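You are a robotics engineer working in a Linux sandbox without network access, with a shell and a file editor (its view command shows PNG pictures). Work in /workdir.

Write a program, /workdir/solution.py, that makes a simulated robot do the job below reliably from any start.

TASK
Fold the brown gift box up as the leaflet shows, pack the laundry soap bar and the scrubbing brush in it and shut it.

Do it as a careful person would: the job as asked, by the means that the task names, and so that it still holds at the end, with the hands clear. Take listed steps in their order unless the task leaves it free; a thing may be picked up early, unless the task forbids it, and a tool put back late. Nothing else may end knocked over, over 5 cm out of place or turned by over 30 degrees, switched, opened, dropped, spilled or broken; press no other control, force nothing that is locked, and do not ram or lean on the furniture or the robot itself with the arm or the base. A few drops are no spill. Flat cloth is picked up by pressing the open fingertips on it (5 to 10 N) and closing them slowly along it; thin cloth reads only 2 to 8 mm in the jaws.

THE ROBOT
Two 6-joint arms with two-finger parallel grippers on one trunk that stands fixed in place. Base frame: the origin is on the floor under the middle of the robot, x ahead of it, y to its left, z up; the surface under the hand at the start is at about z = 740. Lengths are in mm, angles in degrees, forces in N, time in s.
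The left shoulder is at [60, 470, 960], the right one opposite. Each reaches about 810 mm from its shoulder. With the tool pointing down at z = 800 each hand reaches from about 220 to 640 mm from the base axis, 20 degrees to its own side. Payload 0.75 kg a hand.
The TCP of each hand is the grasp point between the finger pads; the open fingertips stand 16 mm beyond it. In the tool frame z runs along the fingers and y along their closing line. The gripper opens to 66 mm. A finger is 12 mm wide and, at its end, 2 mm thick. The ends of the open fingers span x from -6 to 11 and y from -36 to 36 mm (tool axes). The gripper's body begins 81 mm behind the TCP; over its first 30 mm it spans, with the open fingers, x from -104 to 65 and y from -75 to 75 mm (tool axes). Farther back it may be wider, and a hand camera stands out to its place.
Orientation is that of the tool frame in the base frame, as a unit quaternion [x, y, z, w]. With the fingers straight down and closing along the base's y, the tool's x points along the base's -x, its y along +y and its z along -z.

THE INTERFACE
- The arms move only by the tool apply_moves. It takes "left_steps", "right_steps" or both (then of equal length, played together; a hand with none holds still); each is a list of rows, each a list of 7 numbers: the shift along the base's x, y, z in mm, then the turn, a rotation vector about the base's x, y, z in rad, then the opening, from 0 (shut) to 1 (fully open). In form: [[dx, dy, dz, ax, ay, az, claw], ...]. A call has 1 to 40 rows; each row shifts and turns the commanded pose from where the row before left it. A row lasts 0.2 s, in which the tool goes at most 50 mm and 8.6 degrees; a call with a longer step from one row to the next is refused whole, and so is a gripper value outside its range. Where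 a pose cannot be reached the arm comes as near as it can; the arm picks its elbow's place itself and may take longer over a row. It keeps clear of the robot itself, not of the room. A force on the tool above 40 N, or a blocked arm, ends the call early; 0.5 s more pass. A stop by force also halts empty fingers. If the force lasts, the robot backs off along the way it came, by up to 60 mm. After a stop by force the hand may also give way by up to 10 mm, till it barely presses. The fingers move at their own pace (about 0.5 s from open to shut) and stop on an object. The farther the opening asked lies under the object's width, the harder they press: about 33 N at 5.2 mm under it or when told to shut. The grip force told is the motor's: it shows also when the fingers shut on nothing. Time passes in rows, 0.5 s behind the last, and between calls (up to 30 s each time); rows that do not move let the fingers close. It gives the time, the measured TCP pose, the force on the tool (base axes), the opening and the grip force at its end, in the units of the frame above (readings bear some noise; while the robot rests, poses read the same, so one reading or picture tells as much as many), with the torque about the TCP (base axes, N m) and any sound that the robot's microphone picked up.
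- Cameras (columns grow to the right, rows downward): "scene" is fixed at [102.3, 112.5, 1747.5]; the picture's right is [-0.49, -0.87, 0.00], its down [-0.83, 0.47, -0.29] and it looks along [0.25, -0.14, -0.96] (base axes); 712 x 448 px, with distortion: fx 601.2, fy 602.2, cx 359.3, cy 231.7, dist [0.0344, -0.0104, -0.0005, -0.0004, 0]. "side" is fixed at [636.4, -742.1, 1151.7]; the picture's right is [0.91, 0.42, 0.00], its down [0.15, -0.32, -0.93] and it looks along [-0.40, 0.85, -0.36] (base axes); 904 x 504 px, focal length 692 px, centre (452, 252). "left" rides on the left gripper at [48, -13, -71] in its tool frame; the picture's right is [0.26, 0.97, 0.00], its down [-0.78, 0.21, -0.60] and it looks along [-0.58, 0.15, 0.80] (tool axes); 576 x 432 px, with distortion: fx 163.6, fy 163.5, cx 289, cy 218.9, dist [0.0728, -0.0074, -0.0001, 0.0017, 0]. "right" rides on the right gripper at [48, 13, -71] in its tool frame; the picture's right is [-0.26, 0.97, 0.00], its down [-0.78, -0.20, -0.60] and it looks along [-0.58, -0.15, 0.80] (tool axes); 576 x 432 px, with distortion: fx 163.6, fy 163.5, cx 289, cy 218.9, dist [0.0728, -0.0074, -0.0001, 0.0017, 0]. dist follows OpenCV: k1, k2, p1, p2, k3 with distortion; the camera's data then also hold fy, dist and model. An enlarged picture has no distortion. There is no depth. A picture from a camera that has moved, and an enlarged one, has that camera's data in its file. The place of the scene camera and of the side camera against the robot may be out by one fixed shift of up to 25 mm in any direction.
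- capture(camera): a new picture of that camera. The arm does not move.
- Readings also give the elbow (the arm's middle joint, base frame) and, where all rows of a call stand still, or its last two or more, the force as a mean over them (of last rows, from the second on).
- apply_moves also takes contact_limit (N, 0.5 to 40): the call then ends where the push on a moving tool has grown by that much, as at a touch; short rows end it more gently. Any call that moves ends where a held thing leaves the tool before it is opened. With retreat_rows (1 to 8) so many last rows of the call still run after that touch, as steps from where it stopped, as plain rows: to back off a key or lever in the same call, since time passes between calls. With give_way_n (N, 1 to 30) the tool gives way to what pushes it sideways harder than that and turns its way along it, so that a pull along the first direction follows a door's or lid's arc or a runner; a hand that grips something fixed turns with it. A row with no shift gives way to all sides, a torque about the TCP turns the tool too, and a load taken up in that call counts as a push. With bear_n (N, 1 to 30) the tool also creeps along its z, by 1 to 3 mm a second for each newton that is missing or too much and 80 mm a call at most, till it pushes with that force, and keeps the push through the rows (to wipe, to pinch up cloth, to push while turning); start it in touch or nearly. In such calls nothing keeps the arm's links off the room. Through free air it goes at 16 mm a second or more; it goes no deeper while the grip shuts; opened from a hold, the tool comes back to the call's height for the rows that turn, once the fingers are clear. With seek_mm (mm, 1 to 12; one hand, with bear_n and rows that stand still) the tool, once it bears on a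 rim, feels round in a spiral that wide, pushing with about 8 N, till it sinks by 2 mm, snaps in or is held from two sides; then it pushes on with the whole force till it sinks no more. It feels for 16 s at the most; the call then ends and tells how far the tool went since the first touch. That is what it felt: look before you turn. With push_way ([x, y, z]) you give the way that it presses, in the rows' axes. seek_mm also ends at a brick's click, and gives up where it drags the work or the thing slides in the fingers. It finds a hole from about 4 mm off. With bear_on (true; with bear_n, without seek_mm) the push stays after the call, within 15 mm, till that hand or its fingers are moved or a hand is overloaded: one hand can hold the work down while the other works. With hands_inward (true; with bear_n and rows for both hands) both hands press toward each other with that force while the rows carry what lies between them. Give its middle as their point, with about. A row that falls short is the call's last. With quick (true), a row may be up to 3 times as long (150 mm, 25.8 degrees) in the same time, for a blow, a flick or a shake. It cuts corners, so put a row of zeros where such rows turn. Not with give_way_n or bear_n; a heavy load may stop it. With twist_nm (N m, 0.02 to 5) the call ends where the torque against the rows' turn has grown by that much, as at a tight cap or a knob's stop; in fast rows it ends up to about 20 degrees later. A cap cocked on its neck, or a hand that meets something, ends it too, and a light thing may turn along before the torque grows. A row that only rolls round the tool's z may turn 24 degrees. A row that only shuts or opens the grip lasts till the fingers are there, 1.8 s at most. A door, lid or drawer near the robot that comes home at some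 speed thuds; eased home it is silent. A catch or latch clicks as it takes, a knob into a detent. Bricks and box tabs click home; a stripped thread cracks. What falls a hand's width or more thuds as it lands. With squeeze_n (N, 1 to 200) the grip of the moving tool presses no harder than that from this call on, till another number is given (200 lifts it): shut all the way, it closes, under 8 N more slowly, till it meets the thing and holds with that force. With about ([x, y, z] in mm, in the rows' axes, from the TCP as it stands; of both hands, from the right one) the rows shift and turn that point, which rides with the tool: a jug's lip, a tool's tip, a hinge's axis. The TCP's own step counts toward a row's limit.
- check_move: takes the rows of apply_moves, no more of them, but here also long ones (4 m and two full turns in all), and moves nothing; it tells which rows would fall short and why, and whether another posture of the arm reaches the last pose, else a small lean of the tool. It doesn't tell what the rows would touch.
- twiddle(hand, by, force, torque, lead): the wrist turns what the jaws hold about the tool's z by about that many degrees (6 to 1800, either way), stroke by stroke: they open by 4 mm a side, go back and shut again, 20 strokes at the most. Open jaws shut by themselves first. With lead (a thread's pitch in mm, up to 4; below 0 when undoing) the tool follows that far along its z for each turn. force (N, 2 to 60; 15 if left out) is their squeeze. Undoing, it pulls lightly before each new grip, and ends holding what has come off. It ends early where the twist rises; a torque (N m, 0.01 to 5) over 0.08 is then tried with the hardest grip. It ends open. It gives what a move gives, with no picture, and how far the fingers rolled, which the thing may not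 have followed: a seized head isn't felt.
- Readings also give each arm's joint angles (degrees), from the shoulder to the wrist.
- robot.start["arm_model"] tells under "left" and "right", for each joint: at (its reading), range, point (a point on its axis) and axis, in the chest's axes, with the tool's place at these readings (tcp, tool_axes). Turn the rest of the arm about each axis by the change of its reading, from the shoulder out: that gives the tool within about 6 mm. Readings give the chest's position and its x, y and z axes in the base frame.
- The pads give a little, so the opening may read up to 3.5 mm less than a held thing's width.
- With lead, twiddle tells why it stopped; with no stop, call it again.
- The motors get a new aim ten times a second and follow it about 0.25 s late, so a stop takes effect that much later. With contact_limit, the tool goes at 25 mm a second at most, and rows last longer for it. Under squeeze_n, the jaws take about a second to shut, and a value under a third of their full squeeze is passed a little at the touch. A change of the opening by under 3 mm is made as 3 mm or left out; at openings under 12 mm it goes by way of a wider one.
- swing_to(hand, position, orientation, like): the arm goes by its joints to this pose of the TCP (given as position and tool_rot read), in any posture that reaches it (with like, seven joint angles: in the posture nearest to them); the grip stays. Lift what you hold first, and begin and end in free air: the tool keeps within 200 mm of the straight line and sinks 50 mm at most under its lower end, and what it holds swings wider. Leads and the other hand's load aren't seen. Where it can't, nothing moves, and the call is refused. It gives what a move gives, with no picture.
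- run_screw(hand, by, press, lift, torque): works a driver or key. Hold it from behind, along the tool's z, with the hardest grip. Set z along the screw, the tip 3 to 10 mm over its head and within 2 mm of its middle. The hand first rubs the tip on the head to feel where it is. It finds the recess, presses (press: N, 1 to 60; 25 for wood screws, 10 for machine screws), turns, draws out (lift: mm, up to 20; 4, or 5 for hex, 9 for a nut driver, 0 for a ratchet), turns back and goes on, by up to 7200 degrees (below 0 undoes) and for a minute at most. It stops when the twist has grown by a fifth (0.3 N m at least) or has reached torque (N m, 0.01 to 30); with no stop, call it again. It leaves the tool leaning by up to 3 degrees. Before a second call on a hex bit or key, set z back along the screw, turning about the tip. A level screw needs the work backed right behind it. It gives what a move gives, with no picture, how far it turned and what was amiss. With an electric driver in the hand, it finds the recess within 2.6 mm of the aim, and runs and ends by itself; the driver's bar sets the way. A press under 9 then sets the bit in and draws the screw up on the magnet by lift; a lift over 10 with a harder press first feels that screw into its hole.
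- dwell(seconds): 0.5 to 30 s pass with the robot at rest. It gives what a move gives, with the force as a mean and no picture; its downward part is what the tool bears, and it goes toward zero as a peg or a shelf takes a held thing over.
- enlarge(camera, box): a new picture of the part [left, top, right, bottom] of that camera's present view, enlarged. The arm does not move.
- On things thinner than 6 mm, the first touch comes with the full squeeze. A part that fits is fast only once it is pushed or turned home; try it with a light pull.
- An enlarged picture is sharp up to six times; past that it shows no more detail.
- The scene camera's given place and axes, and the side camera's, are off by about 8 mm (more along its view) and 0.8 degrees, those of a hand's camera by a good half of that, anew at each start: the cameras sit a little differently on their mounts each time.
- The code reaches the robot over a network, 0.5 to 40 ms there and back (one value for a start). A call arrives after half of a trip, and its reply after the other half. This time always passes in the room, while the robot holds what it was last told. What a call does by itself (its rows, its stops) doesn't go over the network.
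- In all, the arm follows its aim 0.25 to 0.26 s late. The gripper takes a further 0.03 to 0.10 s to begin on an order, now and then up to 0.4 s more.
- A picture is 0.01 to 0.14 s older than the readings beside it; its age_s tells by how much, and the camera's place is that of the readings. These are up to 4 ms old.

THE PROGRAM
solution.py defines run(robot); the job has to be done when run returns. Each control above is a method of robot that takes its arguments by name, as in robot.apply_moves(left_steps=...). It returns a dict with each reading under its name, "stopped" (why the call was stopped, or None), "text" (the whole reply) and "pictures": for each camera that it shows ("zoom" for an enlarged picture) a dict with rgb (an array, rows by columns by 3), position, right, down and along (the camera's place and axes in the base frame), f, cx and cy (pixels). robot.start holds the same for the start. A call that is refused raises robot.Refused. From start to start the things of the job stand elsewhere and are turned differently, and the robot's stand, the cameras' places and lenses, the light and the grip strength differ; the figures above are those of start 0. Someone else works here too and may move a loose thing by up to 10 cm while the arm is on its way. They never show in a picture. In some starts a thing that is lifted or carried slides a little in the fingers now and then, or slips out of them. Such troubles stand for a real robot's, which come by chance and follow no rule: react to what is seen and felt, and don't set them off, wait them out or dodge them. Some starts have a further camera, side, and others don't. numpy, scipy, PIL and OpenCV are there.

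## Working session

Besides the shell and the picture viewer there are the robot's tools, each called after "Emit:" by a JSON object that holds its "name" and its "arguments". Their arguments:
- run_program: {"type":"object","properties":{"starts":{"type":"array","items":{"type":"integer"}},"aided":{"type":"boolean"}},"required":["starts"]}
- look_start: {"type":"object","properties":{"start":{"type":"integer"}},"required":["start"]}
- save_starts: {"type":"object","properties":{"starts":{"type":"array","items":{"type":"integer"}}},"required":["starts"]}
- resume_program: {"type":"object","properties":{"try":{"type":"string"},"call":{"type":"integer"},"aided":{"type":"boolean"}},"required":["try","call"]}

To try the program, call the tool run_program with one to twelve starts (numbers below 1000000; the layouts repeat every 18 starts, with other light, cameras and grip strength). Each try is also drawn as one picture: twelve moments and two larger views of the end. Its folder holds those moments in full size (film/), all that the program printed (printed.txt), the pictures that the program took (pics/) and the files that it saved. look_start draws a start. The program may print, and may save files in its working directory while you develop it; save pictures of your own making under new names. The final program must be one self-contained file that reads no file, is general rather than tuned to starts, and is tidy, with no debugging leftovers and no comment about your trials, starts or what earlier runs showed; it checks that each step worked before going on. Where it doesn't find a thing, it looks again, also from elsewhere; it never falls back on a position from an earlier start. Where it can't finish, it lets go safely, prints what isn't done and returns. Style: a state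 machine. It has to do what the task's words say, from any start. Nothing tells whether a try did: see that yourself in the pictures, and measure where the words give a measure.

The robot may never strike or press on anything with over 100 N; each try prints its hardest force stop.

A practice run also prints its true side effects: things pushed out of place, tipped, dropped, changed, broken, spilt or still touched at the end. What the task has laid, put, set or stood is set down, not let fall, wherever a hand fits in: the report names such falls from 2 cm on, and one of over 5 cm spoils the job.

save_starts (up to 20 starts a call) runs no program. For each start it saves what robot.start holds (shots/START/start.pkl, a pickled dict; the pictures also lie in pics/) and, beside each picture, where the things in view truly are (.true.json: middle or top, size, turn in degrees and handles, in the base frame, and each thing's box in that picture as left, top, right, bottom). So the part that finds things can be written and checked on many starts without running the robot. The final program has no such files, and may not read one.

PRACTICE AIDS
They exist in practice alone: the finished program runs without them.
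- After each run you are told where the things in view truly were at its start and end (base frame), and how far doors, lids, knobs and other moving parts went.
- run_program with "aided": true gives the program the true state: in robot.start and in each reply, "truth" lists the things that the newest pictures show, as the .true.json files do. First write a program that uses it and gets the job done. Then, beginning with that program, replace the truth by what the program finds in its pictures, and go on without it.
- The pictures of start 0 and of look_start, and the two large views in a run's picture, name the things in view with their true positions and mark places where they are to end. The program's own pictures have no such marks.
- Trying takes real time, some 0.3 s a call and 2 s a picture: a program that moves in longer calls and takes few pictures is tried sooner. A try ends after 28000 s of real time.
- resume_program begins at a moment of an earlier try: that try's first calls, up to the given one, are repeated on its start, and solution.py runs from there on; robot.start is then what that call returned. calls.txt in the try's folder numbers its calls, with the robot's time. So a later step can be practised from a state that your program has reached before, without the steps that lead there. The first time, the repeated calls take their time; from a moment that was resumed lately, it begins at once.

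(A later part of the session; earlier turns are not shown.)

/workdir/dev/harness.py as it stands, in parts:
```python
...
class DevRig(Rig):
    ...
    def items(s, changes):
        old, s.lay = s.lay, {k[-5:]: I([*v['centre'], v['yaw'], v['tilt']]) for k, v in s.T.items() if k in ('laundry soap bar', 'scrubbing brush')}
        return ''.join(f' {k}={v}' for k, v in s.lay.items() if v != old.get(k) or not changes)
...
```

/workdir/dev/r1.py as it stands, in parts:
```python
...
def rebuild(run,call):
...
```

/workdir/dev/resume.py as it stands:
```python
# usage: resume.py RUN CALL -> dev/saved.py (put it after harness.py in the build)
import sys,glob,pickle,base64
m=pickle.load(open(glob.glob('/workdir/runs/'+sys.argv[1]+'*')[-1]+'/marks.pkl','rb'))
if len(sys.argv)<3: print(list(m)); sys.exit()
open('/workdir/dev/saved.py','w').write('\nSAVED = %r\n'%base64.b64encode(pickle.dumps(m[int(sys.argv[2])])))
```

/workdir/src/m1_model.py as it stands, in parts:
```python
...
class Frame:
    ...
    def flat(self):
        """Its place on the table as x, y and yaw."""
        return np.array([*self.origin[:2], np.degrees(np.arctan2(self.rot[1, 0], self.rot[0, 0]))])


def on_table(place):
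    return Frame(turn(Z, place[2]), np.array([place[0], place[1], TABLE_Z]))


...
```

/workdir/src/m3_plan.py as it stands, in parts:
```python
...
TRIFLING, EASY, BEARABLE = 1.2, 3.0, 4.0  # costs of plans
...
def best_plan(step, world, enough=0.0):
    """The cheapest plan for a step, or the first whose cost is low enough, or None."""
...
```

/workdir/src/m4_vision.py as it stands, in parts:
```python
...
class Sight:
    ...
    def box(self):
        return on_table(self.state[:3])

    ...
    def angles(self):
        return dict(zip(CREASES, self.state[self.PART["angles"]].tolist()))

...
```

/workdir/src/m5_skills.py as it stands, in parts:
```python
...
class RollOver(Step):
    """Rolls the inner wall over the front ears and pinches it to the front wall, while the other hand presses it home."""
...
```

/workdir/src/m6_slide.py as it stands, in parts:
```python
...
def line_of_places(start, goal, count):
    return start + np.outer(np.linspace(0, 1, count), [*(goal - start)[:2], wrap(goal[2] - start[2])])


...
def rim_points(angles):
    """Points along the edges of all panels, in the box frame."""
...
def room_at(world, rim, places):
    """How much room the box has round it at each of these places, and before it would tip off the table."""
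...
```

```bash
cd /workdir && cat src/m6_slide.py | sed -n 1,260p
```

```text
# ---------------------------------------------------------------- moving the box and the things

class Carry(Step):
    """Moves the box over the table by one of its standing walls."""
    name = "box"
    touched = [*SIDES, *ROLL]
    OPENING = 36.0
    LIFT = 6.0

    def __init__(self, world, places):
        angles, ways = world.angles, []
        self.places = places
        motions = [world.box.inverse() @ on_table(place) for place in places[3::3]]
        walls = [side for side in SIDES if angles[side] > 65] + ["front wall"] * bool(angles["tabs"])
        for wall, offset, finger, lean, sideways in itertools.product(walls, (-38, 0, 38), (1, -1), (-10, 0, 10), SIDEWAYS):
            hinge = hinge_of(wall)
            point = hinge.point(angles[wall], 36, offset) + Y * 3.4 * (wall == "front wall")
            hold = tip_at(point, hinge.facing(finger, lean, sideways), self.OPENING)
            keys = [hold, *(hold.seen_from(motion) for motion in motions)]
            cost = (sideways / 30) ** 2 + (lean / 12) ** 2 + abs(offset) / 150
            ways.append(Way(cost, [keys[0].shifted(Z * 65), *keys, keys[-1].shifted(Z * 65)], wall))
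        self.work = Choice(ways, [(1, angles)], self.touched)

    def perform(self, job, plan):
        rig, hand, hold, wall = job.rig, plan.hand, plan.way.keys[1], plan.way.style
        rig.go(hand, hold.seen_from(job.world.box), step=25)
        rig.settle(hand, within=2, tries=1)
        rig.go(hand, *[rig.aim[hand].opened(0)] * 4)
        path = [hold.seen_from(on_table(place)).opened(0).shifted(Z * self.LIFT) for place in self.places]
        job.expect_box(self.places[-1], doubt=25)
        job.doubt_crease(wall)
        rig.go(hand, *path, step=14, angle=4)
        rig.go(hand, path[-1].shifted(-Z * (self.LIFT - 2)))
        job.note("carried")
        here = rig.aim[hand].opened(self.OPENING)
        rig.go(hand, here, here, here.shifted(Z * 65), step=22)


class Drag(Step):
    """Slides the flat blank straight over the table, under one pressing fingertip."""
    name = "box"
    PRESS = 14.0
    EDGEWAYS = 0.73  # a finger that slants more than this over its narrow edge has no grip

    def __init__(self, world, spots, shift):
        self.shift, along, ways = shift, shift @ world.box.rot, []
        for way in anchor_ways(spots, (0, 15, 28, 38, 45)):
            hover, press = way.keys
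            if abs(press.rot[2, 0] / press.rot[2, 2]) < self.EDGEWAYS:
                ways.append(Way(way.cost, [self.viewpoint(hover), press, press.shifted(along), hover.shifted(along)], way.style))
        self.work = Choice(ways, [(1, world.angles)])

    def viewpoint(self, hover):
        return hover

    def surcharge(self, hand, way, world):
        """The finger needs the table under it."""
        ends = world.edge.inverse()(world.box(way.style) + np.outer((0, 1), self.shift))
        return 0.0 if ends[:, 0].min() > 30 else np.inf

    def take_hold(self, job, plan):
        job.rig.press_on(plan.hand, plan.way.keys[1].seen_from(job.world.box), -self.PRESS * Z)
        job.expect_box(job.world.box.flat() + self.shift, doubt=15)

    def perform(self, job, plan):
        rig, hand, extra = job.rig, plan.hand, -self.PRESS * Z
        self.take_hold(job, plan)
        start, drag = rig.pose(hand).opened(0), unit(self.shift) * self.PRESS / 2
        for share in np.linspace(0, 1, int(np.linalg.norm(self.shift) / 22) + 2)[1:]:
            pose = start.shifted(self.shift * share)
            rig.go(hand, rig.sprung(hand, pose, extra + drag), step=8)
            level = pose.shifted(Z * (rig.pose(hand).tcp - pose.tcp)[2])
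            if level.tcp[2] < pose.tcp[2] - 14:
                raise Trouble(f"the finger has slipped off the {self.name}")
            sideways = capped((extra + 0.4 * rig.lag_force(hand, level)) * (1, 1, 0), 6)
            extra = sideways + Z * (extra[2] - 0.5 * (self.PRESS + rig.effort(hand)[2]))
            job.note("drag")
        rig.lift_off(hand, HOVER - 20)


class Fetch(Drag):
    """Slides a loose thing in the same way."""

    def __init__(self, name, world, shift):
        self.name, self.touched, self.lay_at = name, [name], world.things[name]
        super().__init__(world, [world.box.inverse()(self.lay_at((x, 0, SIZES[name][2]))) for x in (0, -12, 12, -34, 34)], shift)

    def viewpoint(self, hover):
        """The fingers point at the thing, and are open so as not to hide it from the camera."""
        return hover.shifted(Z * 12 - hover.rot[:, 2] * (80, 80, 0)).opened(JAW)

    def surcharge(self, hand, way, world):
        """The whole arm has to keep off the box, and the finger is best near the thing's middle."""
        start = way.keys[1].seen_from(world.box)
        balls = np.array([arm_balls(hand, start.tcp + share * self.shift, start.rot, 0.0) for share in (0, 0.33, 0.67, 1)])
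        clear = (box_distance(world.box.inverse()(balls), world.angles) - ARM_RADII).min() > 8
        off_middle = np.linalg.norm((start.tip() - self.lay_at.origin)[:2])
        return super().surcharge(hand, way, world) + 2.5 * (off_middle > 20) if clear else np.inf

    def look(self, job, plan):
        job.spot(self.name, plan.hand)
        job.rig.go(plan.hand, job.rig.aim[plan.hand].opened(0))

    def take_hold(self, job, plan):
        thing = job.world.things[self.name]
        job.rig.press_on(plan.hand, plan.way.keys[1].seen_from(job.world.box).shifted(thing.origin - self.lay_at.origin), -self.PRESS * Z)
        job.world.things[self.name] = Frame(thing.rot, thing.origin + self.shift)


def line_of_places(start, goal, count):
    return start + np.outer(np.linspace(0, 1, count), [*(goal - start)[:2], wrap(goal[2] - start[2])])


def plan_move(world, goal):
    """A step that takes the box to the goal, or as far toward it as one hand can, with its plan; or None."""
    here, standing = world.box.flat(), max(world.angles[side] for side in SIDES) > 65
    for share in (1, 0.7, 0.45, 0.25):
        places = line_of_places(here, line_of_places(here, goal, 21)[int(20 * share)], 13)
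        if standing:
            step = Carry(world, places)
        else:
            spots = lying(grid((-50, 0, 50), (-105, -40, 0, 40, 105, 205)), world.angles)
            step = Drag(world, spots, (places[-1] - here) * (1, 1, 0))
        plan = best_plan(step, world, TRIFLING)
        if plan and plan.cost < BEARABLE + 2:
            return step, plan
    return None


def rim_points(angles):
    """Points along the edges of all panels, in the box frame."""
    points = []
    for name, frame in panel_frames(angles).items():
        corners = np.pad(PANELS[name].outline, ((0, 0), (0, 1)))
        for a, b in zip(corners, np.roll(corners, 1, 0)):
            points.extend(frame(np.linspace(a, b, int(np.linalg.norm(b - a) / 40) + 1, endpoint=False)))
    return np.array(points)


def room_at(world, rim, places):
    """How much room the box has round it at each of these places, and before it would tip off the table."""
    c, s = cosd(places[:, 2:]), sind(places[:, 2:])
    points = np.vstack([rim, rim.mean(0)])
    points = np.stack([places[:, :1] + c * points[:, 0] - s * points[:, 1], places[:, 1:2] + s * points[:, 0] + c * points[:, 1],
                       TABLE_Z + points[:, 2] + 0 * c], -1)
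    middles = np.stack([points[:, -1], np.pad(places[:, :2], ((0, 0), (0, 1)))], 1)
    return np.minimum(world.distance(points, berth=0).min(1), world.edge.inverse()(middles)[..., 0].min(1) - 45)


def choose_place(world, now, later, most):
    """A place for the box where one of the steps `now` and as many as may be of `later` can be done; or None."""
    here, rim = world.box.flat(), rim_points(world.angles)
    least = min(12.0, room_at(world, rim, here[None])[0] - 1)
    turnable = max(world.angles[side] for side in SIDES) > 65

    def distance(places):
        return np.hypot(*(places - here).T[:2]) / 200 + abs(wrap(places[..., 2] - here[2])) / 60

    def burden(place, bound):
        there = replace(world, box=on_table(place))
        total = distance(place) + turnable * max(0, 140 - world.edge.inverse()(there.box.origin)[0]) / 40
        if total > bound or room_at(world, rim, line_of_places(here, place, 16)).min() < least:
            return np.inf
        if not any(plan_cost(step, there) < most for step in now):
            return np.inf
        for step, weight in later:
            total += weight * (plan_cost(step, there) - TRIFLING)
            if total > bound:
                return np.inf
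        for miss in ((9, 9, 2), (9, -9, -2), (-9, 9, -2), (-9, -9, 2)):
            total += 1.5 * all(plan_cost(step, replace(world, box=on_table(place + miss))) >= BEARABLE for step in now)
        return total if total < bound and plan_move(world, place) else np.inf

    def best_of(places, best, bound):
        places = places[room_at(world, rim, places) > 20]
        for place in places[np.argsort(distance(places))]:
            if (total := burden(place, bound)) < bound:
                best, bound = place, total
        return best, bound

    if turnable:
        coarse = itertools.product(range(300, 620, 45), range(-300, 301, 60), range(0, 360, 18))
    else:
        coarse = itertools.product(range(260, 640, 20), range(-320, 321, 30), here[2:])
    nudges = np.array(list(itertools.product((-22, 0, 22), (-30, 0, 30), (-9, 0, 9) if turnable else (0,))), float)
    best, bound = best_of(np.vstack([list(coarse), here + 2 * nudges]), None, np.inf)
    return None if best is None else best_of(best + nudges, best, bound)[0]


SLOTS = {"soap bar": np.array([33.0, 5.0, BOARD]), "brush": np.array([-33.0, 5.0, BOARD])}


@functools.cache
def grasps():
    """Ways to take a thing across its width, in its own frame. Two in a row differ by half a turn."""
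    ways = []
    for along, across, half in itertools.product(range(-42, 43, 7), (-12, -6, 0, 6, 12), (0, 180)):
        hold = tip_at(Z * 13, turn(Z, half) @ turn(X, across) @ turn(Y, along) @ tool_axes(-Z, Y), JAW)
        viewpoint = hold.shifted(Z * 95 - hold.rot[:, 2] * (65, 0, 0))
        ways.append(Way((along / 35) ** 2 + (across / 12) ** 2, [hold.shifted(Z * 95), hold, viewpoint], len(ways) // 2))
    return Choice(ways, [])


def grasp_costs(name, hand, world, mind_box=True):
    """For each kind of grasp of a loose thing that this arm can reach, its cost and its way."""
    numbers, costs, balls = grasps().within_reach(hand, replace(world, box=world.things[name]), [name])
    if mind_box:
        costs = np.where((box_distance(world.box.inverse()(balls), world.angles) - ARM_RADII).min((1, 2)) > 3, costs, np.inf)
    return {grasps().ways[numbers[i]].style: (costs[i], grasps().ways[numbers[i]]) for i in np.argsort(-costs)}


def within_grasp(name, world):
    """Whether an arm could pick a loose thing up where it lies, if the box were out of the way."""
    return any(cost < 2.2 for hand in HANDS for cost, _ in grasp_costs(name, hand, world, mind_box=False).values())


def rim_of(name):
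    """Points round the foot of a loose thing."""
    return np.array(list(itertools.product(np.linspace(-0.5, 0.5, 5), (-0.5, 0.5), [0.05]))) * SIZES[name]


def room_beside(name, world, points):
    """How far points of a loose thing are from the box and all else on the table."""
    return min(world.distance(points, [name], berth=0).min(), box_distance(world.box.inverse()(points), world.angles).min())


def plan_fetch(name, world):
    """A step that drags a loose thing to where an arm can pick it up, with its plan; or None."""
    thing = world.things[name]
    for length, heading in itertools.product((60, 90, 120, 160, 200), range(0, 360, 20)):
        shift = turn(Z, heading) @ X * length
        swept = thing(rim_of(name)) + np.linspace(0.15, 1, 7)[:, None, None] * shift
        roomy = room_beside(name, world, swept) > 10 and room_beside(name, world, swept[-1]) > 28
        moved = replace(world, things={**world.things, name: Frame(thing.rot, thing.origin + shift)})
        if roomy and world.edge.inverse()(swept)[..., 0].min() > 15 and within_grasp(name, moved):
            step = Fetch(name, world, shift)
            if plan := best_plan(step, world, TRIFLING):
                return step, plan
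    return None


@dataclass
class Load:
    """A thing between the fingers, with the pose in which it was taken and where it lay then."""
    name: str
    hand: str
    taken_at: Pose
    lay_at: Frame

    def frame(self, rig):
        now = rig.pose(self.hand)
        return Frame(now.rot, now.tcp) @ Frame(self.taken_at.rot, self.taken_at.tcp).inverse() @ self.lay_at

    def is_held(self, rig):
        """By its width, or by its thickness if it has fallen on its side."""
        return SIZES[self.name][2] - 6 < rig.pose(self.hand).width < SIZES[self.name][1] + 7

    def check(self, rig):
```

```bash
cd /workdir && cat dev/harness.py | head -150; cat dev/r1.py; cat dev/g27.py
```

```text
# ================= dev harness (real sight, truth only for printing) =================
import pickle, base64, time as _time
np.set_printoptions(precision=1, suppress=True, linewidth=200)
I = lambda v: ','.join(f'{x:.0f}' for x in v)
SHORT = {k: ''.join(w[0] for w in k.split()) for k in CREASES}
SAVED = None

class DevRig(Rig):
    def __init__(s, robot):
        s.T = {}; s.fresh = set(); s.shots = []; s.log = []; s.aim = {}; s.calls = -1
        super().__init__(robot); s.take(robot.start)
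    def take(s, r):
        for t in r.get('truth') or []: s.T[t['name'].replace('brown gift box ', '')] = t
        if r.get('truth'): s.fresh = {t['name'].replace('brown gift box ', '') for t in r['truth']}
        s.calls += 1
        if 'left_position' in r:
            for l in r['text'].split('\n'):
                if not l.startswith(('stop', 't:', 'left_', 'right_', 'chest', 'left joints allow', 'right joints allow')): print('   NOTE', l[:200])
        s.log.append(({h: (p.tcp, p.rot) for h, p in s.aim.items()}, {k: v for k, v in r.items() if k != 'pictures'}))
        return super().take(r)
    def true_box(s):
        b = s.T['brown gift box']; return on_table([*b['centre'][:2], b['yaw']])
    def true_angles(s): return {k: s.T[k]['now'] if k in s.T else 0.0 for k in CREASES}
    told = {}
    def brief(s, changes=False):
        if not s.T: return f"t={s.reply['t']:.0f} #{s.calls}"
        b = s.T['brown gift box']; old, s.told = s.told, s.true_angles()
        return f"t={s.reply['t']:.0f} #{s.calls} ({b['centre'][0]:.0f},{b['centre'][1]:.0f},{b['yaw']:.0f}{'^%d' % b['tilt'] if b['tilt'] else ''}) " + ' '.join(f"{SHORT[k]}={v:.{int(abs(v) < 9)}f}{'' if k in s.fresh else '?'}" for k, v in s.true_angles().items() if (abs(v - old.get(k, 0)) if changes else abs(v)) > 0.6) + s.items(changes)
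    lay = {}
    def items(s, changes):
        old, s.lay = s.lay, {k[-5:]: I([*v['centre'], v['yaw'], v['tilt']]) for k, v in s.T.items() if k in ('laundry soap bar', 'scrubbing brush')}
        return ''.join(f' {k}={v}' for k, v in s.lay.items() if v != old.get(k) or not changes)
    def zoom(s, c, X, half):
        p = s.cams[c]
        d = np.asarray(X, float) - p['position']; z = d @ p['along']
        u = p['cx'] + p['f'] * (d @ p['right']) / z; v = p['cy'] + p['f'] * (d @ p['down']) / z
        H, W = p['rgb'].shape[:2]; a = half * p['f'] / z; b = a * H / W
        u = np.clip(u, a, W - a); v = np.clip(v, b, H - b)
        s.enlarged(c, [max(0, u - a), max(0, v - b), min(W, u + a), min(H, v + b)])

class DevJob(Job):
    verbose = True; plan = None; task = 'LOOK'
    def __init__(s, robot):
        super().__init__(robot); s.rig = DevRig(robot); s.marks = {}; s.shots = []; s.pending = []
        s.rig.cams = dict(robot.start.get('pictures', {}))
        if SAVED:
            d = pickle.loads(base64.b64decode(SAVED)); P = lambda t: Pose(*t); F = lambda t: Frame(*t)
            s.sight.state, s.sight.cov = d['sight']; r = s.rig; r.calls = d['calls']; r.lead = d['lead']
            r.calibration = {h: s.sight.calibration(h) for h in HANDS}
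            r.aim = {h: P(d['aim'][h]) for h in HANDS}; r.sent = {h: P(d['sent'][h]) for h in HANDS}
            s.world = World(s.sight.box, F(d['edge']), F(d['leaflet']), {k: F(v) for k, v in d['things'].items()}, s.sight.angles, d.get('ends', (-600, 600)))
            r.cams = {c: {**p, 'rgb': np.zeros(p['rgb'], np.uint8)} for c, p in d['cams'].items()}
            s.scene = View('scene', r.cams['scene']); s.scene.camera = s.sight.camera(s.scene); vars(s).update(d.get('more', {})); r.heard = d.get('heard', '')
            s.done = {(k if isinstance(k, str) else (globals()[k[0]], k[1])): v for k, v in s.done.items()}; s.adopt()
    def state(s):
        r, w, U = s.rig, s.world, lambda o: tuple(vars(o).values())
        return dict(sight=(s.sight.state.copy(), s.sight.cov.copy()), calls=r.calls, lead=dict(r.lead), aim={h: U(r.aim[h]) for h in HANDS}, sent={h: U(r.sent[h]) for h in HANDS},
                    edge=U(w.edge), ends=w.ends, leaflet=U(w.leaflet), things={k: U(v) for k, v in w.things.items()}, cams={c: {**p, 'rgb': p['rgb'].shape} for c, p in r.cams.items() if c not in HANDS},
                    more=dict(done={(k if isinstance(k, str) else (k[0].__name__, k[1])): v for k, v in s.done.items()}, task=s.task), heard='click' * ('click' in r.heard))
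    def mark(s): s.marks[s.rig.calls] = s.state()
    def view(s, source, picture=None, **k):
        picture = picture or s.rig.picture(source)
        ok, png = cv2.imencode('.png', picture['rgb'])
        s.pending.append((source, {**picture, 'rgb': png}, {k: v for k, v in s.rig.reply.items() if k not in ('pictures', 'truth', 'text')}))
        s.before = (s.sight.state.copy(), s.sight.cov.copy())
        return super().view(source, picture, **k)
    def seen(s, tag, doubtful=()):
        s.shots.append(dict(tag=tag, views=s.pending, before=s.before, after=s.sight.state.copy(), doubtful=list(doubtful), truth=dict(s.rig.T), calls=s.rig.calls)); s.pending = []
        if not s.rig.T: return ' '.join([I(s.sight.state[:3]), *[f'{SHORT[k]}={v:.0f}' for k, v in s.sight.angles.items() if abs(v) > 2]])
        d = s.sight.state[:3] - s.rig.true_box().flat(); d[2] = wrap(d[2]); T = s.rig.true_angles()
        return f'err {I(d)} ' + ' '.join(f'{SHORT[k]}{v - T[k]:+.0f}' for k, v in s.sight.angles.items() if abs(v - T[k]) > 3.5 and k in s.rig.fresh)
    def survey(s, **k):
        doubtful = list(s.doubtful)
        try: return super().survey(**k)
        finally: print('   done', s.rig.brief(not s.verbose), '|', s.seen('survey', doubtful)); s.mark()
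    def glance(s, hand, **k):
        try: return super().glance(hand, **k)
        finally:
            e = s.seen('glance')
            if s.verbose: print('   glance', e)
    def note(s, tag):
        if not s.verbose: return
        rig, h = s.rig, s.plan.hand; inv = s.world.box.inverse()
        print("  ", tag, "tip", I(inv(rig.pose(h).tip(getattr(s.plan.way.style, 'finger', 0)))), 'F', I(inv.rot @ rig.effort(h)), 'A', I(inv(rig.pose(OTHER[h]).tip())), 'F', I(inv.rot @ rig.effort(OTHER[h])), rig.brief(True).split(' p bar')[0])
    def carry_out(s, step, plan):
        s.plan = plan; k = plan.way.keys[1]
        print('==', type(step).__name__, step.name, plan.hand, f'cost {plan.cost:.1f}', *(['z', I(k.rot[:, 2] * 10), 'tip', I(k.tip()), *(['anchor', I(plan.anchor.style), I(plan.anchor.keys[1].rot[:, 2] * 10)] if plan.anchor else [])] if s.verbose else []))
        super().carry_out(step, plan)
    def move_box(s, goal):
        print('== Move to', I(goal), f'cpu {_time.process_time():.0f}'); super().move_box(np.array(goal, float))
    def spot(s, name, hand):
        try: super().spot(name, hand)
        finally:
            s.seen('spot'); t = [v for k, v in s.rig.T.items() if name in k]
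            print('   spot', I(s.world.things[name].flat()) if name in s.world.things else None, 'true', *[I([*v['centre'], v['yaw']]) for v in t])
    def see_room(s, views): super().see_room(views); s.room()
    def room(s):
        w = s.world; print('   edge', I(w.edge.flat()), I(w.ends), 'leaflet', I(w.leaflet.flat()), *[f'{k} {I(v.flat())}' for k, v in w.things.items()])

class DevMachine(Machine):
    until = State.DONE; MOST_TROUBLES = 4
    def __init__(s, job):
        super().__init__(job); s.state = s.task = State[job.task]
    def turn(s):
        if s.state is s.until: return State.DONE
        if s.state is not s.task and s.state is not State.RECOVER: print('####', s.state.name, s.job.rig.brief(), f'cpu {_time.process_time():.0f}')
        if s.state is not State.RECOVER: s.job.task = s.state.name
        return super().turn()
    def note_trouble(s, e):
        super().note_trouble(e); print('   TROUBLE', str(e)[:110], s.job.rig.brief(True))
        if not isinstance(e, Trouble):
            import traceback; print(traceback.format_exc()[-700:])

def main(job): DevMachine(job).run()

def run(robot):
    job = DevJob(robot)
    try: main(job)
    except Exception:
        import traceback; print(traceback.format_exc()[-900:])
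    finally:
        print('END', job.rig.brief()); print(' ' * 2600)
        for n, o in (('log', job.rig.log), ('shots', job.shots), ('marks', job.marks)): pickle.dump(o, open(n + '.pkl', 'wb'))
# r1.py RUN CALL : rebuilds rig and world at a call of a run (sight from the last shot before it)
import sys,pickle; sys.path.insert(0,'/workdir'); from solution import *
class Fake:
    Refused=Exception
    def __init__(s,r): s.start=r
def rebuild(run,call):
    d=f'/workdir/runs/{run}/'; log,shots,marks=(pickle.load(open(d+n+'.pkl','rb')) for n in ('log','shots','marks'))
    aims,_=log[call]; reply=[r for _,r in log[:call+1] if 'left_position' in r][-1]
    S=Sight(); S.state=[s for s in shots if s['calls']<=call][-1]['after']
    m=marks[max(k for k in marks if k<=call)]
    rig=Rig(Fake(reply)); rig.calibration={h:S.calibration(h) for h in HANDS}
    rig.aim={h:Pose(*aims[h],rig.pose(h).width) for h in HANDS}
    done={(k if isinstance(k,str) else (globals()[k[0]],k[1])):v for k,v in m['more']['done'].items()}
    w=World(S.box,Frame(*m['edge']),Frame(*m['leaflet']),{k:Frame(*v) for k,v in m['things'].items()},{**S.angles,**done},m['ends'])
    return rig,w
# map of RollOver cost over box places, for presser margins
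from vt import *
import dry
w=dry.world_of(0); w.things={}
A={**w.angles,**dict.fromkeys(SIDES+EARS,90.),'front wall':36.,'inner wall':8.}; w.angles=A
step=RollOver(A)
old=RollOver.pressers
for spare in map(int,sys.argv[1:]):
    RollOver.pressers=lambda s,h,p,w_,sp: old(s,h,p,w_,spare)
    print('spare',spare); t=time.time()
    for x in (345,390,435,480,525):
        row=[]
        for yaw in range(-180,180,18):
            c=[(p.cost if (p:=best_plan(step,replace(w,box=on_table([x,y,yaw])),TRIFLING)) else 99) for y in (-120,-60,0,60,120)]
            row.append(''.join(str(int(v)) if v<4 else '.' for v in c))
        print(x,' '.join(row),flush=True)
    print('   ',' '.join(f'{y:5d}' for y in range(-180,180,18)),f'{time.time()-t:.0f}s')
```

```bash
cd /workdir && grep -vE '^   (lag|level|bent|press|glance|pinched|carried|drag)' runs/081_start91/printed.txt | cut -c1-200 | head -90; python3 dev/resume.py 081_start91 | tail -3
```

```text
   edge 333,138,23 -1196,540 leaflet 512,424,38
   done t=5 #4 (353,105,32)  p bar=486,-139,754,98,0 brush=595,-108,755,-58,0 | err 7,2,1 
   edge 329,146,24 -564,512 leaflet 512,424,38 soap bar 496,-136,99 brush 608,-104,123
#### CLEAR t=5 #4 (353,105,32)  p bar=486,-139,754,98,0 brush=595,-108,755,-58,0 cpu 3
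== Transfer soap bar right cost 1.4 z 6,-1,-8 tip 81,-483,13
   spot 496,-132,99 true 486,-139,754,98
   sure 0.52 of 413 tip -14,-276,47 F -7,1,4 A 128,282,301 F -0,2,-3 t=12 #10 (353,105,32) 
   gripped 47.6 tip -16,-275,9 F 5,-1,-1 A 128,282,301 F -0,1,-3 t=16 #13 (353,105,32) 
   done t=30 #26 (353,105,32)  p bar=678,-254,754,18,0 brush=595,-108,755,-58,0 | err 7,1,0 
== Fetch brush right cost 1.2 z 5,0,-9 tip 97,-322,31
   spot 600,-108,123 true 595,-108,755,-58
   done t=52 #41 (353,105,32)  p bar=678,-254,754,18,0 brush=532,-101,755,-58,0 | err 8,1,0 
== Transfer brush right cost 1.8 z 2,-1,-10 tip -26,-412,13
   spot 540,-100,123 true 532,-101,755,-58
   sure 1.00 of 339 tip 41,-269,48 F -1,-0,-2 A 127,284,301 F 1,-2,4 t=57 #46 (353,105,32) 
   gripped 43.7 tip 41,-271,10 F 3,-0,-2 A 127,284,301 F 2,-2,3 t=60 #48 (353,105,32)  brush=531,-102,757,-57,3
   done t=74 #60 (353,105,32)  p bar=678,-254,754,18,0 brush=551,-254,755,-127,0 | err 8,1,0 
#### SIDES t=74 #60 (353,105,32)  p bar=678,-254,754,18,0 brush=551,-254,755,-127,0 cpu 5
== Nick right side left cost 0.0 z -1,0,-10 tip 121,0,3
   done t=103 #83 (351,104,32) rs=8.1? p bar=678,-254,754,18,0 brush=551,-254,755,-127,0 | err 8,1,1 
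== Move to 440,100,33 cpu 18
== Drag box left cost 0.0 z 0,0,-10 tip 50,40,3
   done t=133 #98 (429,98,32) rs=8.4? p bar=678,-254,754,18,0 brush=551,-254,755,-127,0 | err 9,2,0 
== Fold right side left cost 2.5 z -3,-2,-9 tip 151,51,9 anchor -45,0,3 4,2,-9
   done t=166 #125 (429,98,32) rs=82? rfe=-32? rbe=-32 p bar=678,-254,754,18,0 brush=551,-254,755,-127,0 | err 9,2,0 
== Fold right side left cost 1.7 z -4,-2,-9 tip 114,51,51 anchor -45,0,3 4,2,-9
   done t=202 #156 (431,102,32) rs=91? rfe=-39? rbe=-37 p bar=678,-254,754,18,0 brush=551,-254,755,-127,0 | err 9,1,1 
== Move to 525,0,99 cpu 32
== Carry box left cost 0.6 z 0,-2,-10 tip 90,38,37
   done t=229 #168 (515,-2,98) rs=90 rfe=-39 rbe=-37 p bar=678,-254,754,18,0 brush=551,-254,755,-127,0 | err 9,1,1 
== Nick left side right cost 1.9 z 1,-4,-9 tip -121,41,3
   done t=263 #192 (516,-2,98) ls=10 rs=90 rfe=-39 rbe=-37 p bar=678,-254,754,18,0 brush=551,-254,755,-127,0 | err 8,1,0 
== Fold left side right cost 1.6 z 4,0,-9 tip -151,50,10 anchor 70,100,3 -0,-3,-10
   done t=297 #223 (520,2,100) ls=82 lfe=-8.8? lbe=-8.9 rs=90 rfe=-39 rbe=-37 p bar=678,-254,754,18,0 brush=551,-254,755,-127,0 | err 9,0,0 
== Fold left side right cost 1.6 z 5,-1,-8 tip -115,51,53 anchor 70,100,3 -0,-3,-10
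   done t=331 #250 (524,3,102) ls=86 lfe=-11? lbe=-12 rs=90 rfe=-39 rbe=-37 p bar=678,-254,754,18,0 brush=551,-254,755,-127,0 | err 9,-0,-0 
#### EARS t=331 #250 (524,3,102) ls=86 lfe=-11? lbe=-12 rs=90 rfe=-39 rbe=-37 p bar=678,-254,754,18,0 brush=551,-254,755,-127,0 cpu 39
== TuckEar left back ear right cost 3.5 z 3,-2,-9 tip -86,117,26 anchor 25,25,3 -5,0,-9
   done t=364 #273 (529,0,102) ls=69 lfe=-8.1? lbe=93 rs=90 rfe=-39 rbe=-37 p bar=678,-254,754,18,0 brush=551,-254,755,-127,0 | err 9,1,0 
== Move to 458,60,36 cpu 61
== Carry box left cost 0.8 z 0,-4,-9 tip 91,38,37
   done t=400 #284 (448,59,36) ls=69 lfe=-8.2 lbe=93 llw=0.8 rs=88? rfe=-39? rbe=-37 p bar=678,-254,754,18,0 brush=551,-254,755,-127,0 | err 10,1,-0 
== TuckEar right back ear left cost 2.0 z -1,-2,-10 tip 109,76,21 anchor -50,-50,3 2,1,-10
   done t=432 #308 (454,62,34) ls=70 lfe=-8.2 lbe=93 llw=0.8 rs=83? rfe=-39? rbe=95 p bar=678,-254,754,18,0 brush=551,-254,755,-127,0 | err 9,1,0 
== TuckEar left front ear right cost 2.5 z 3,2,-9 tip -92,-116,17 anchor 0,50,3 1,-2,-10
   done t=461 #331 (455,61,34) ls=69 lfe=90 lbe=93 llw=0.8 rs=83 rfe=-39? rbe=95 p bar=678,-254,754,18,0 brush=551,-254,755,-127,0 | err 9,1,0 
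== StandSide left side right cost 0.4 z 4,0,-9 tip -114,30,51 anchor 70,100,3 2,-1,-10
   done t=485 #352 (456,61,34) ls=87 lfe=90 lbe=93 llw=0.8 rs=83 rfe=-39? rbe=95 p bar=678,-254,754,18,0 brush=551,-254,755,-127,0 | err 9,1,0 
== Move to 525,30,144 cpu 80
== Carry box left cost 1.2 z 0,-2,-10 tip 95,38,37
   done t=513 #363 (511,28,144) ls=87 lfe=90 lbe=93 llw=0.8 rs=90 rfe=-39 rbe=95 p bar=678,-254,754,18,0 brush=551,-254,755,-127,0 | err 10,1,0 
== TuckEar right front ear left cost 3.1 z -3,2,-9 tip 104,-93,29 anchor -0,50,3 -0,-5,-9
   done t=543 #388 (515,32,144) ls=87 lfe=90 lbe=93 llw=0.8 rs=73 rfe=90 rbe=94 p bar=678,-254,754,18,0 brush=551,-254,755,-127,0 | err 10,1,0 
== StandSide right side left cost 0.6 z -4,-2,-9 tip 114,31,51 anchor -45,100,3 -0,-3,-10
   done t=569 #408 (517,35,145) ls=87 lfe=90? lbe=93 llw=0.8 rs=92 rfe=90 rbe=94 p bar=678,-254,754,18,0 brush=551,-254,755,-127,0 | err 9,1,-0 
#### FRONT t=569 #408 (517,35,145) ls=87 lfe=90? lbe=93 llw=0.8 rs=92 rfe=90 rbe=94 p bar=678,-254,754,18,0 brush=551,-254,755,-127,0 cpu 87
== Move to 480,60,153 cpu 92
== Carry box left cost 0.3 z 0,2,-10 tip 90,0,37
   done t=591 #419 (473,57,153) ls=86 lfe=90? lbe=93 llw=0.8 rs=89 rfe=90 rbe=94 p bar=678,-254,754,18,0 brush=551,-254,755,-127,0 | err 9,1,0 
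== Nick inner wall left cost 1.4 z -2,1,-10 tip -14,-169,3
   done t=622 #444 (473,57,153) iw=7.3 ls=86 lfe=90 lbe=93 llw=0.8 rs=89 rfe=90 rbe=94 p bar=678,-254,754,18,0 brush=551,-254,755,-127,0 | err 9,1,0 iw+5
== RaiseFront front wall left cost 2.3 z -4,3,-9 tip 22,-198,10 anchor 0,45,3 -0,-5,-9
   done t=650 #467 (474,58,153) fw=37? wt=1.4 iw=10 ls=86 lfe=90? lbe=93 llw=0.8 rs=89 rfe=90 rbe=94 p bar=678,-254,754,18,0 brush=551,-254,755,-127,0 | err 10,1,0 wt-4
   TROUBLE no place on the table suits the next step t=650 #467 (474,58,153) 
   done t=657 #471 (474,58,153) fw=37 wt=1.4 iw=10 ls=86? lfe=90? lbe=93 llw=0.8 rs=89 rfe=90 rbe=94 p bar=678,-254,754,18,0 brush=551,-254,755,-127,0 | err 9,1,0 
   TROUBLE no place on the table suits the next step t=657 #471 (474,58,153) 
   done t=664 #475 (474,58,153) fw=37 wt=1.4 iw=10 ls=86? lfe=90? lbe=93 llw=0.8 rs=89 rfe=90 rbe=94 p bar=678,-254,754,18,0 brush=551,-254,755,-127,0 | err 10,1,0 
   TROUBLE no place on the table suits the next step t=664 #475 (474,58,153) 
   done t=671 #479 (474,58,153) fw=37 wt=1.4 iw=10 ls=86? lfe=90? lbe=93 llw=0.8 rs=89 rfe=90 rbe=94 p bar=678,-254,754,18,0 brush=551,-254,755,-127,0 | err 10,0,0 
   TROUBLE no place on the table suits the next step t=671 #479 (474,58,153) 
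   done t=677 #483 (474,58,153) fw=37 wt=1.4 iw=10 ls=86? lfe=90? lbe=93 llw=0.8 rs=89 rfe=90 rbe=94 p bar=678,-254,754,18,0 brush=551,-254,755,-127,0 | err 10,0,0 
   TROUBLE no place on the table suits the next step t=677 #483 (474,58,153) 
Not done: roll the front wall over the ears and lock its tabs; fold the lid's wings and flap; raise the back wall; pack the soap bar and the brush; shut the lid; see that the lid stays shut. Last trou
END t=677 #483 (474,58,153) fw=37 wt=1.4 iw=10 ls=86? lfe=90? lbe=93 llw=0.8 rs=89 rfe=90 rbe=94 p bar=678,-254,754,18,0 brush=551,-254,755,-127,0
                                                                                                                                                                                                        
[4, 26, 41, 60, 83, 98, 125, 156, 168, 192, 223, 250, 273, 284, 308, 331, 352, 363, 388, 408, 419, 444, 467, 471, 475, 479, 483]
```

```bash
cd /workdir && sed -n 260,380p src/m6_slide.py; ls runs/081_start91 runs/081_start91/film | head -40
```

```text
    def check(self, rig):
        if not self.is_held(rig):
            raise Trouble(f"the {self.name} is not between the fingers")

    def set_down(self, job, pose):
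        """Lowers the thing until it is borne, and opens the fingers just clear of it."""
        rig = job.rig
        rig.touch(self.hand, pose.opened(0))
        self.check(rig)
        here = rig.pose(self.hand)
        if here.tcp[2] - pose.tcp[2] > 9:
            raise Trouble(f"the {self.name} has come down on something")
        here = here.opened(here.width + 8)
        rig.go(self.hand, here, here, squeeze_n=200)
        job.load = None

    def put_back(self, job):
        rig = job.rig
        here = rig.pose(self.hand).opened(0)
        rig.go(self.hand, here.shifted(Z * max(0, self.taken_at.tcp[2] + 95 - here.tcp[2])), step=20)
        travel(rig, job.world, {self.hand: self.taken_at.shifted(Z * 95).opened(0)}, laden=self.hand)
        self.set_down(job, self.taken_at)
        job.world.things[self.name] = self.lay_at


class Transfer(Step):
    """Picks a loose thing up across its width, and sets it down at a place given in the box frame."""
    SQUEEZE = 14.0

    def __init__(self, name, angles, place, known=None):
        self.name, self.touched, self.place = name, [name], place
        ways = [Way(0.0, [key.seen_from(place).opened(SIZES[name][1] + 6) for key in way.keys[:2]], way.style) for way in grasps().ways]
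        self.work = Choice(ways, [(1, angles)])
        self.known = {} if known is None else known

    def grasp(self, hand, way, world):
        key = hand, *world.box.flat()
            self.known[key] = grasp_costs(self.name, hand, world) if self.name in world.things else {}
        return self.known[key].get(way.style, (np.inf, None))

    def surcharge(self, hand, way, world):
        return self.grasp(hand, way, world)[0]

    def approach(self, plan, world):
        self.pick = self.grasp(plan.hand, plan.way, world)[1]
        return {plan.hand: self.pick.keys[2].seen_from(world.things[self.name])}

    def look(self, job, plan):
        job.spot(self.name, plan.hand)

    def pick_up(self, job, hand):
        rig = job.rig
        above, hold, _ = (key.seen_from(job.world.things[self.name]) for key in self.pick.keys)
        rig.go(hand, hold.shifted(Z * 60), hold.shifted(Z * 36), step=25)
        rig.settle(hand, within=2, tries=1)
        job.make_sure_of(self.name, hand)
        rig.go(hand, hold, step=12)
        if rig.pose(hand).tcp[2] - hold.tcp[2] > 11:
            raise Trouble(f"a finger has landed on the {self.name}")
        rig.settle(hand, within=4, tries=1)
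        rig.go(hand, rig.aim[hand].opened(0), squeeze_n=self.SQUEEZE)
        job.note(f"gripped {rig.pose(hand).width:.1f}")
        job.load = Load(self.name, hand, rig.pose(hand), job.world.things.pop(self.name))
        job.load.check(rig)
        rig.go(hand, above.opened(0), step=20)
        job.load.check(rig)

    def put_down(self, job, plan):
        job.load.set_down(job, plan.way.keys[1].seen_from(job.world.box))
        job.world.things[self.name] = job.world.box @ self.place

    def perform(self, job, plan):
        rig, hand = job.rig, plan.hand
        self.pick_up(job, hand)
        travel(rig, job.world, {hand: plan.way.keys[0].seen_from(job.world.box).opened(0)}, laden=hand)
        job.load.check(rig)
        self.put_down(job, plan)
        rig.go(hand, rig.aim[hand].shifted(Z * 95), step=22)


class Pack(Transfer):
    """Sets a loose thing down in its half of the box."""

    def __init__(self, name, angles):
        super().__init__(name, angles, Frame(turn(Z, 90), SLOTS[name]))
        self.result = {name: 1}

    def put_down(self, job, plan):
        job.load.set_down(job, plan.way.keys[1].seen_from(job.glance(plan.hand)))
        job.expect(self.result)


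def from_work(points):
    """How far points lie from the middle of the place that both arms reach well."""
    return np.linalg.norm(points[..., :2] - (440, 20), axis=-1)


def plan_park(name, world):
    """A step that sets a loose thing down well away from the work, with its plan; or None."""
    thing, known = world.things[name], {}
    spots = np.array(list(itertools.product(range(240, 740, 16), range(-560, 561, 16), [TABLE_Z])))
    depth, along, _ = world.edge.inverse()(spots).T
    inboard = np.min([depth, along - world.ends[0], world.ends[1] - along], 0)
    spots = spots[(inboard > 46) & (from_work(spots) > from_work(thing.origin) + 40)]
    order = np.argsort(0.1 * np.linalg.norm(spots - thing.origin, axis=1) - np.minimum(from_work(spots), 400))
    hands = [hand for hand in HANDS if any(cost < EASY for cost, _ in grasp_costs(name, hand, world).values())]
    for spot, hand, aslant in itertools.product(spots[order], hands, (0, 180, 30, 210, -30, 150)):
        way = (spot - SHOULDER[hand])[:2]
        place = on_table([*spot[:2], np.degrees(np.arctan2(*way[::-1])) + aslant])
        if 260 < np.hypot(*way) < 665 and room_beside(name, world, place(rim_of(name))) > 22:
            step = Transfer(name, world.angles, world.box.inverse() @ place, known)
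            if (plan := best_plan(step, world, TRIFLING)) and plan.cost < EASY - 0.5:
                return step, plan
    return None
runs/081_start91:
calls.txt
film
film.png
log.pkl
marks.pkl
pics
printed.txt
shots.pkl
solution.py

runs/081_start91/film:
00_0s.png
01_17s.png
02_52s.png
03_78s.png
04_103s.png
05_156s.png
06_196s.png
07_283s.png
08_359s.png
09_455s.png
10_628s.png
11_678s.png
```

```bash
cd /workdir && cat > dev/g29.py <<'EOF'
from r1 import *
import time
rig,w=rebuild('081_start91',467)
print({k:round(v) for k,v in w.angles.items() if isinstance(k,str)}, {k:v.flat() for k,v in w.things.items()})
step=RollOver(w.angles)
here,rim=w.box.flat(),rim_points(w.angles)
least=min(12.0, room_at(w, rim, here[None])[0] - 1); print('least',least, here)
places=np.array(list(itertools.product(range(300, 620, 22), range(-300, 301, 30), range(0, 360, 9))),float)
room=room_at(w,rim,places); print((room>20).sum(),(room>5).sum())
t=time.time()
for p,r in zip(places,room):
    if r>5:
        pl=best_plan(step,replace(w,box=on_table(p)),TRIFLING)
        if pl and pl.cost<5.5: print(p,f'room {r:.0f} cost {pl.cost:.1f} path {room_at(w, rim, line_of_places(here, p, 16)).min():.0f}',flush=True)
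print(time.time()-t)
EOF
cd dev && timeout 550 python3 g29.py | head -90
```

```text
{'front wall': 39, 'wall top': -3, 'inner wall': 12, 'back wall': 1, 'lid': -1, 'lid flap': -1, 'left side': 85, 'left front ear': 88, 'left back ear': 93, 'left lid wing': 0, 'right side': 91, 'right front ear': 90, 'right back ear': 94, 'right lid wing': -2, 'tabs': 0, 'soap bar': 0, 'brush': 0} {'soap bar': array([ 688. , -256. ,   18.8]), 'brush': array([ 560. , -256. ,   53.2])}
least 12.0 [483.8  58.9 153.4]
1240 1920
[410.  90. 207.] room 6 cost 2.6 path -0
[410.  90. 216.] room 6 cost 3.0 path -0
[410.  90. 225.] room 6 cost 4.0 path -0
[410. 120. 207.] room 18 cost 3.4 path 5
[410. 120. 216.] room 18 cost 3.8 path -0
[410. 120. 225.] room 18 cost 4.5 path -0
[432.  60. 225.] room 6 cost 3.3 path -1
[432.  90. 207.] room 7 cost 2.8 path -1
[432.  90. 225.] room 26 cost 3.9 path -1
[432. 120. 216.] room 19 cost 4.1 path -0
[432. 120. 225.] room 38 cost 4.7 path -0
[454.  60. 225.] room 10 cost 3.8 path -1
[454.  60. 234.] room 7 cost 5.1 path -1
[454.  90. 225.] room 32 cost 4.2 path -1
[454. 120. 216.] room 22 cost 4.7 path -0
[454. 120. 225.] room 59 cost 5.5 path -0
[476. -60. 315.] room 5 cost 4.1 path -1
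[476. -60. 324.] room 5 cost 3.3 path -1
[476. -60. 333.] room 5 cost 3.1 path -1
[476. -60. 342.] room 5 cost 3.5 path -3
[476. -30. 306.] room 8 cost 4.7 path -1
[476.  60. 225.] room 5 cost 4.1 path -1
[476.  90. 216.] room 11 cost 4.1 path -1
[476.  90. 225.] room 24 cost 4.9 path -1
[498. -90. 324.] room 13 cost 4.8 path -1
[498. -60. 324.] room 6 cost 4.0 path -1
[498. -60. 333.] room 8 cost 4.2 path -3
[498. -30. 306.] room 11 cost 5.5 path -1
[498.  90. 216.] room 20 cost 4.8 path -1
21.01680040359497
```

View /workdir/runs/081_start91/film/11_678s.png

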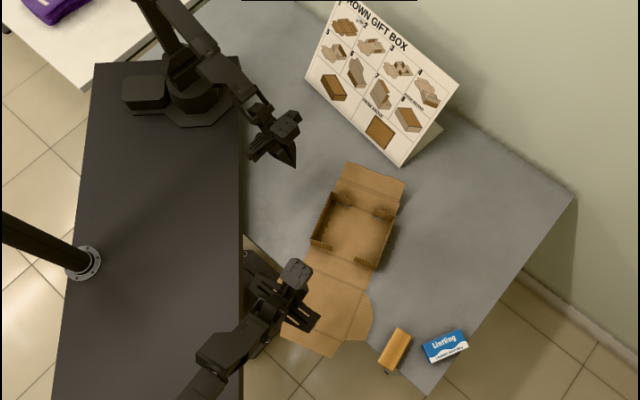

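```bash
cd /workdir && cat > dev/g30.py <<'EOF'
from r1 import *
import time
rig,w=rebuild('081_start91',467)
step=RollOver(w.angles)
here,rim=w.box.flat(),rim_points(w.angles)
places=np.array(list(itertools.product(range(300, 620, 22), range(-300, 301, 30), range(0, 360, 9))),float)
room=room_at(w,rim,places)
old=RollOver.pressers
for p,r in zip(places,room):
    if r>15 and room_at(w, rim, line_of_places(here, p, 16)).min()>10:
        row=[]
        for spare in (30,26,22,19):
            RollOver.pressers=lambda s,h,p,w_,sp: old(s,h,p,w_,spare)
            pl=best_plan(step,replace(w,box=on_table(p)),TRIFLING)
            row.append(pl.cost if pl else 99)
        if min(row)<6.5: print(p,f'room {r:.0f}',np.round(row,1),flush=True)
# connectivity
from scipy import ndimage
xs,ys,ts=np.arange(300,640,12),np.arange(-300,301,12),np.arange(0,360,4.)
P=np.array(list(itertools.product(xs,ys,ts)),float)
t=time.time(); R=np.concatenate([room_at(w,rim,P[i:i+5000]) for i in range(0,len(P),5000)]).reshape(len(xs),len(ys),len(ts)); print(time.time()-t)
for least in (12,8):
    L,n=ndimage.label(R>least)
    idx=lambda p:(int(round((p[0]-300)/12)),int(round((p[1]+300)/12)),int(round(p[2]%360/4)))
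    print(least,n,[L[idx(p)] for p in (here,(410,120,207),(432,90,225),(498,-90,324))])
EOF
cd dev && timeout 550 python3 g30.py | head -90
```

```text
5.756745338439941
12 10 [np.int32(1), np.int32(1), np.int32(1), np.int32(0)]
8 8 [np.int32(1), np.int32(1), np.int32(1), np.int32(1)]
```

```bash
cd /workdir && sed -n 520,540p runs/081_start99/calls.txt | cut -c1-220; cat dev/cl.py; ls runs | tail -50 | tr '\n' ' '
```

```text
520 726.0 s capture
521 726.1 s capture
522 726.1 s enlarge
523 731.3 s apply_moves
524 731.3 s capture
525 732.5 s apply_moves
526 733.5 s apply_moves
527 734.2 s apply_moves
528 734.9 s apply_moves
529 735.6 s apply_moves
530 736.4 s apply_moves
531 737.1 s apply_moves
532 737.9 s apply_moves
533 738.8 s apply_moves
534 739.5 s apply_moves
535 740.2 s apply_moves
536 742.1 s apply_moves
537 746.3 s apply_moves
538 746.3 s capture
539 746.4 s capture
540 746.4 s enlarge
# cl.py RUN a b : per call, both tips (as read) in the true box frame, and true angles that changed
from vt import *
run,a,b=sys.argv[1],int(sys.argv[2]),int(sys.argv[3])
log=pickle.load(open(f'/workdir/runs/{run}/log.pkl','rb')); T={}; old={}
I=lambda v: ','.join(f'{x:.0f}' for x in v)
off=len(log)-1-max(pickle.load(open(f'/workdir/runs/{run}/marks.pkl','rb')))
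first=int(open(f'/workdir/runs/{run}/printed.txt').read().split('END')[1].split('#')[1].split()[0])-(len(log)-1)
for k,(aim,r) in enumerate(log,first):
    for t in r.get('truth') or []: T[t['name'].replace('brown gift box ','')]=t
    if not a<=k<=b or 'left_position' not in r: continue
    B=T['brown gift box']; inv=on_table([*B['centre'][:2],B['yaw']]).inverse(); A={n:T[n]['now'] for n in CREASES if n in T}
    print(k,*[f"{h[0]} {I(inv(pose_of(r,h).tip()))} w{r[h+'_width']:.0f} F {I(-inv.rot@r[h+'_force'])}" for h in HANDS],I([*B['centre'][:2],B['yaw']]),*[f"{''.join(w[0] for w in n.split())}={v:.0f}" for n,v in A.items() if abs(v-old.get(n,999))>0.8]); old=A
073_start50 073_start53 073_start54 074_start36 074_start38 074_start40 074_start49 074_start52 074_start55 074_start63 075_start56 075_start57 075_start58 075_start59 075_start60 075_start61 075_start62 075_start63 075_start64 075_start65 075_start67 075_start73 076_start63 077_start63 077_start66 077_start68 077_start69 077_start70 077_start71 077_start72 077_start74 077_start81 077_start85 077_start86 077_start91 078_start86 079_start91 080_start91 081_start72 081_start74 081_start76 081_start77 081_start78 081_start80 081_start83 081_start86 081_start87 081_start89 081_start91 081_start99 
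```

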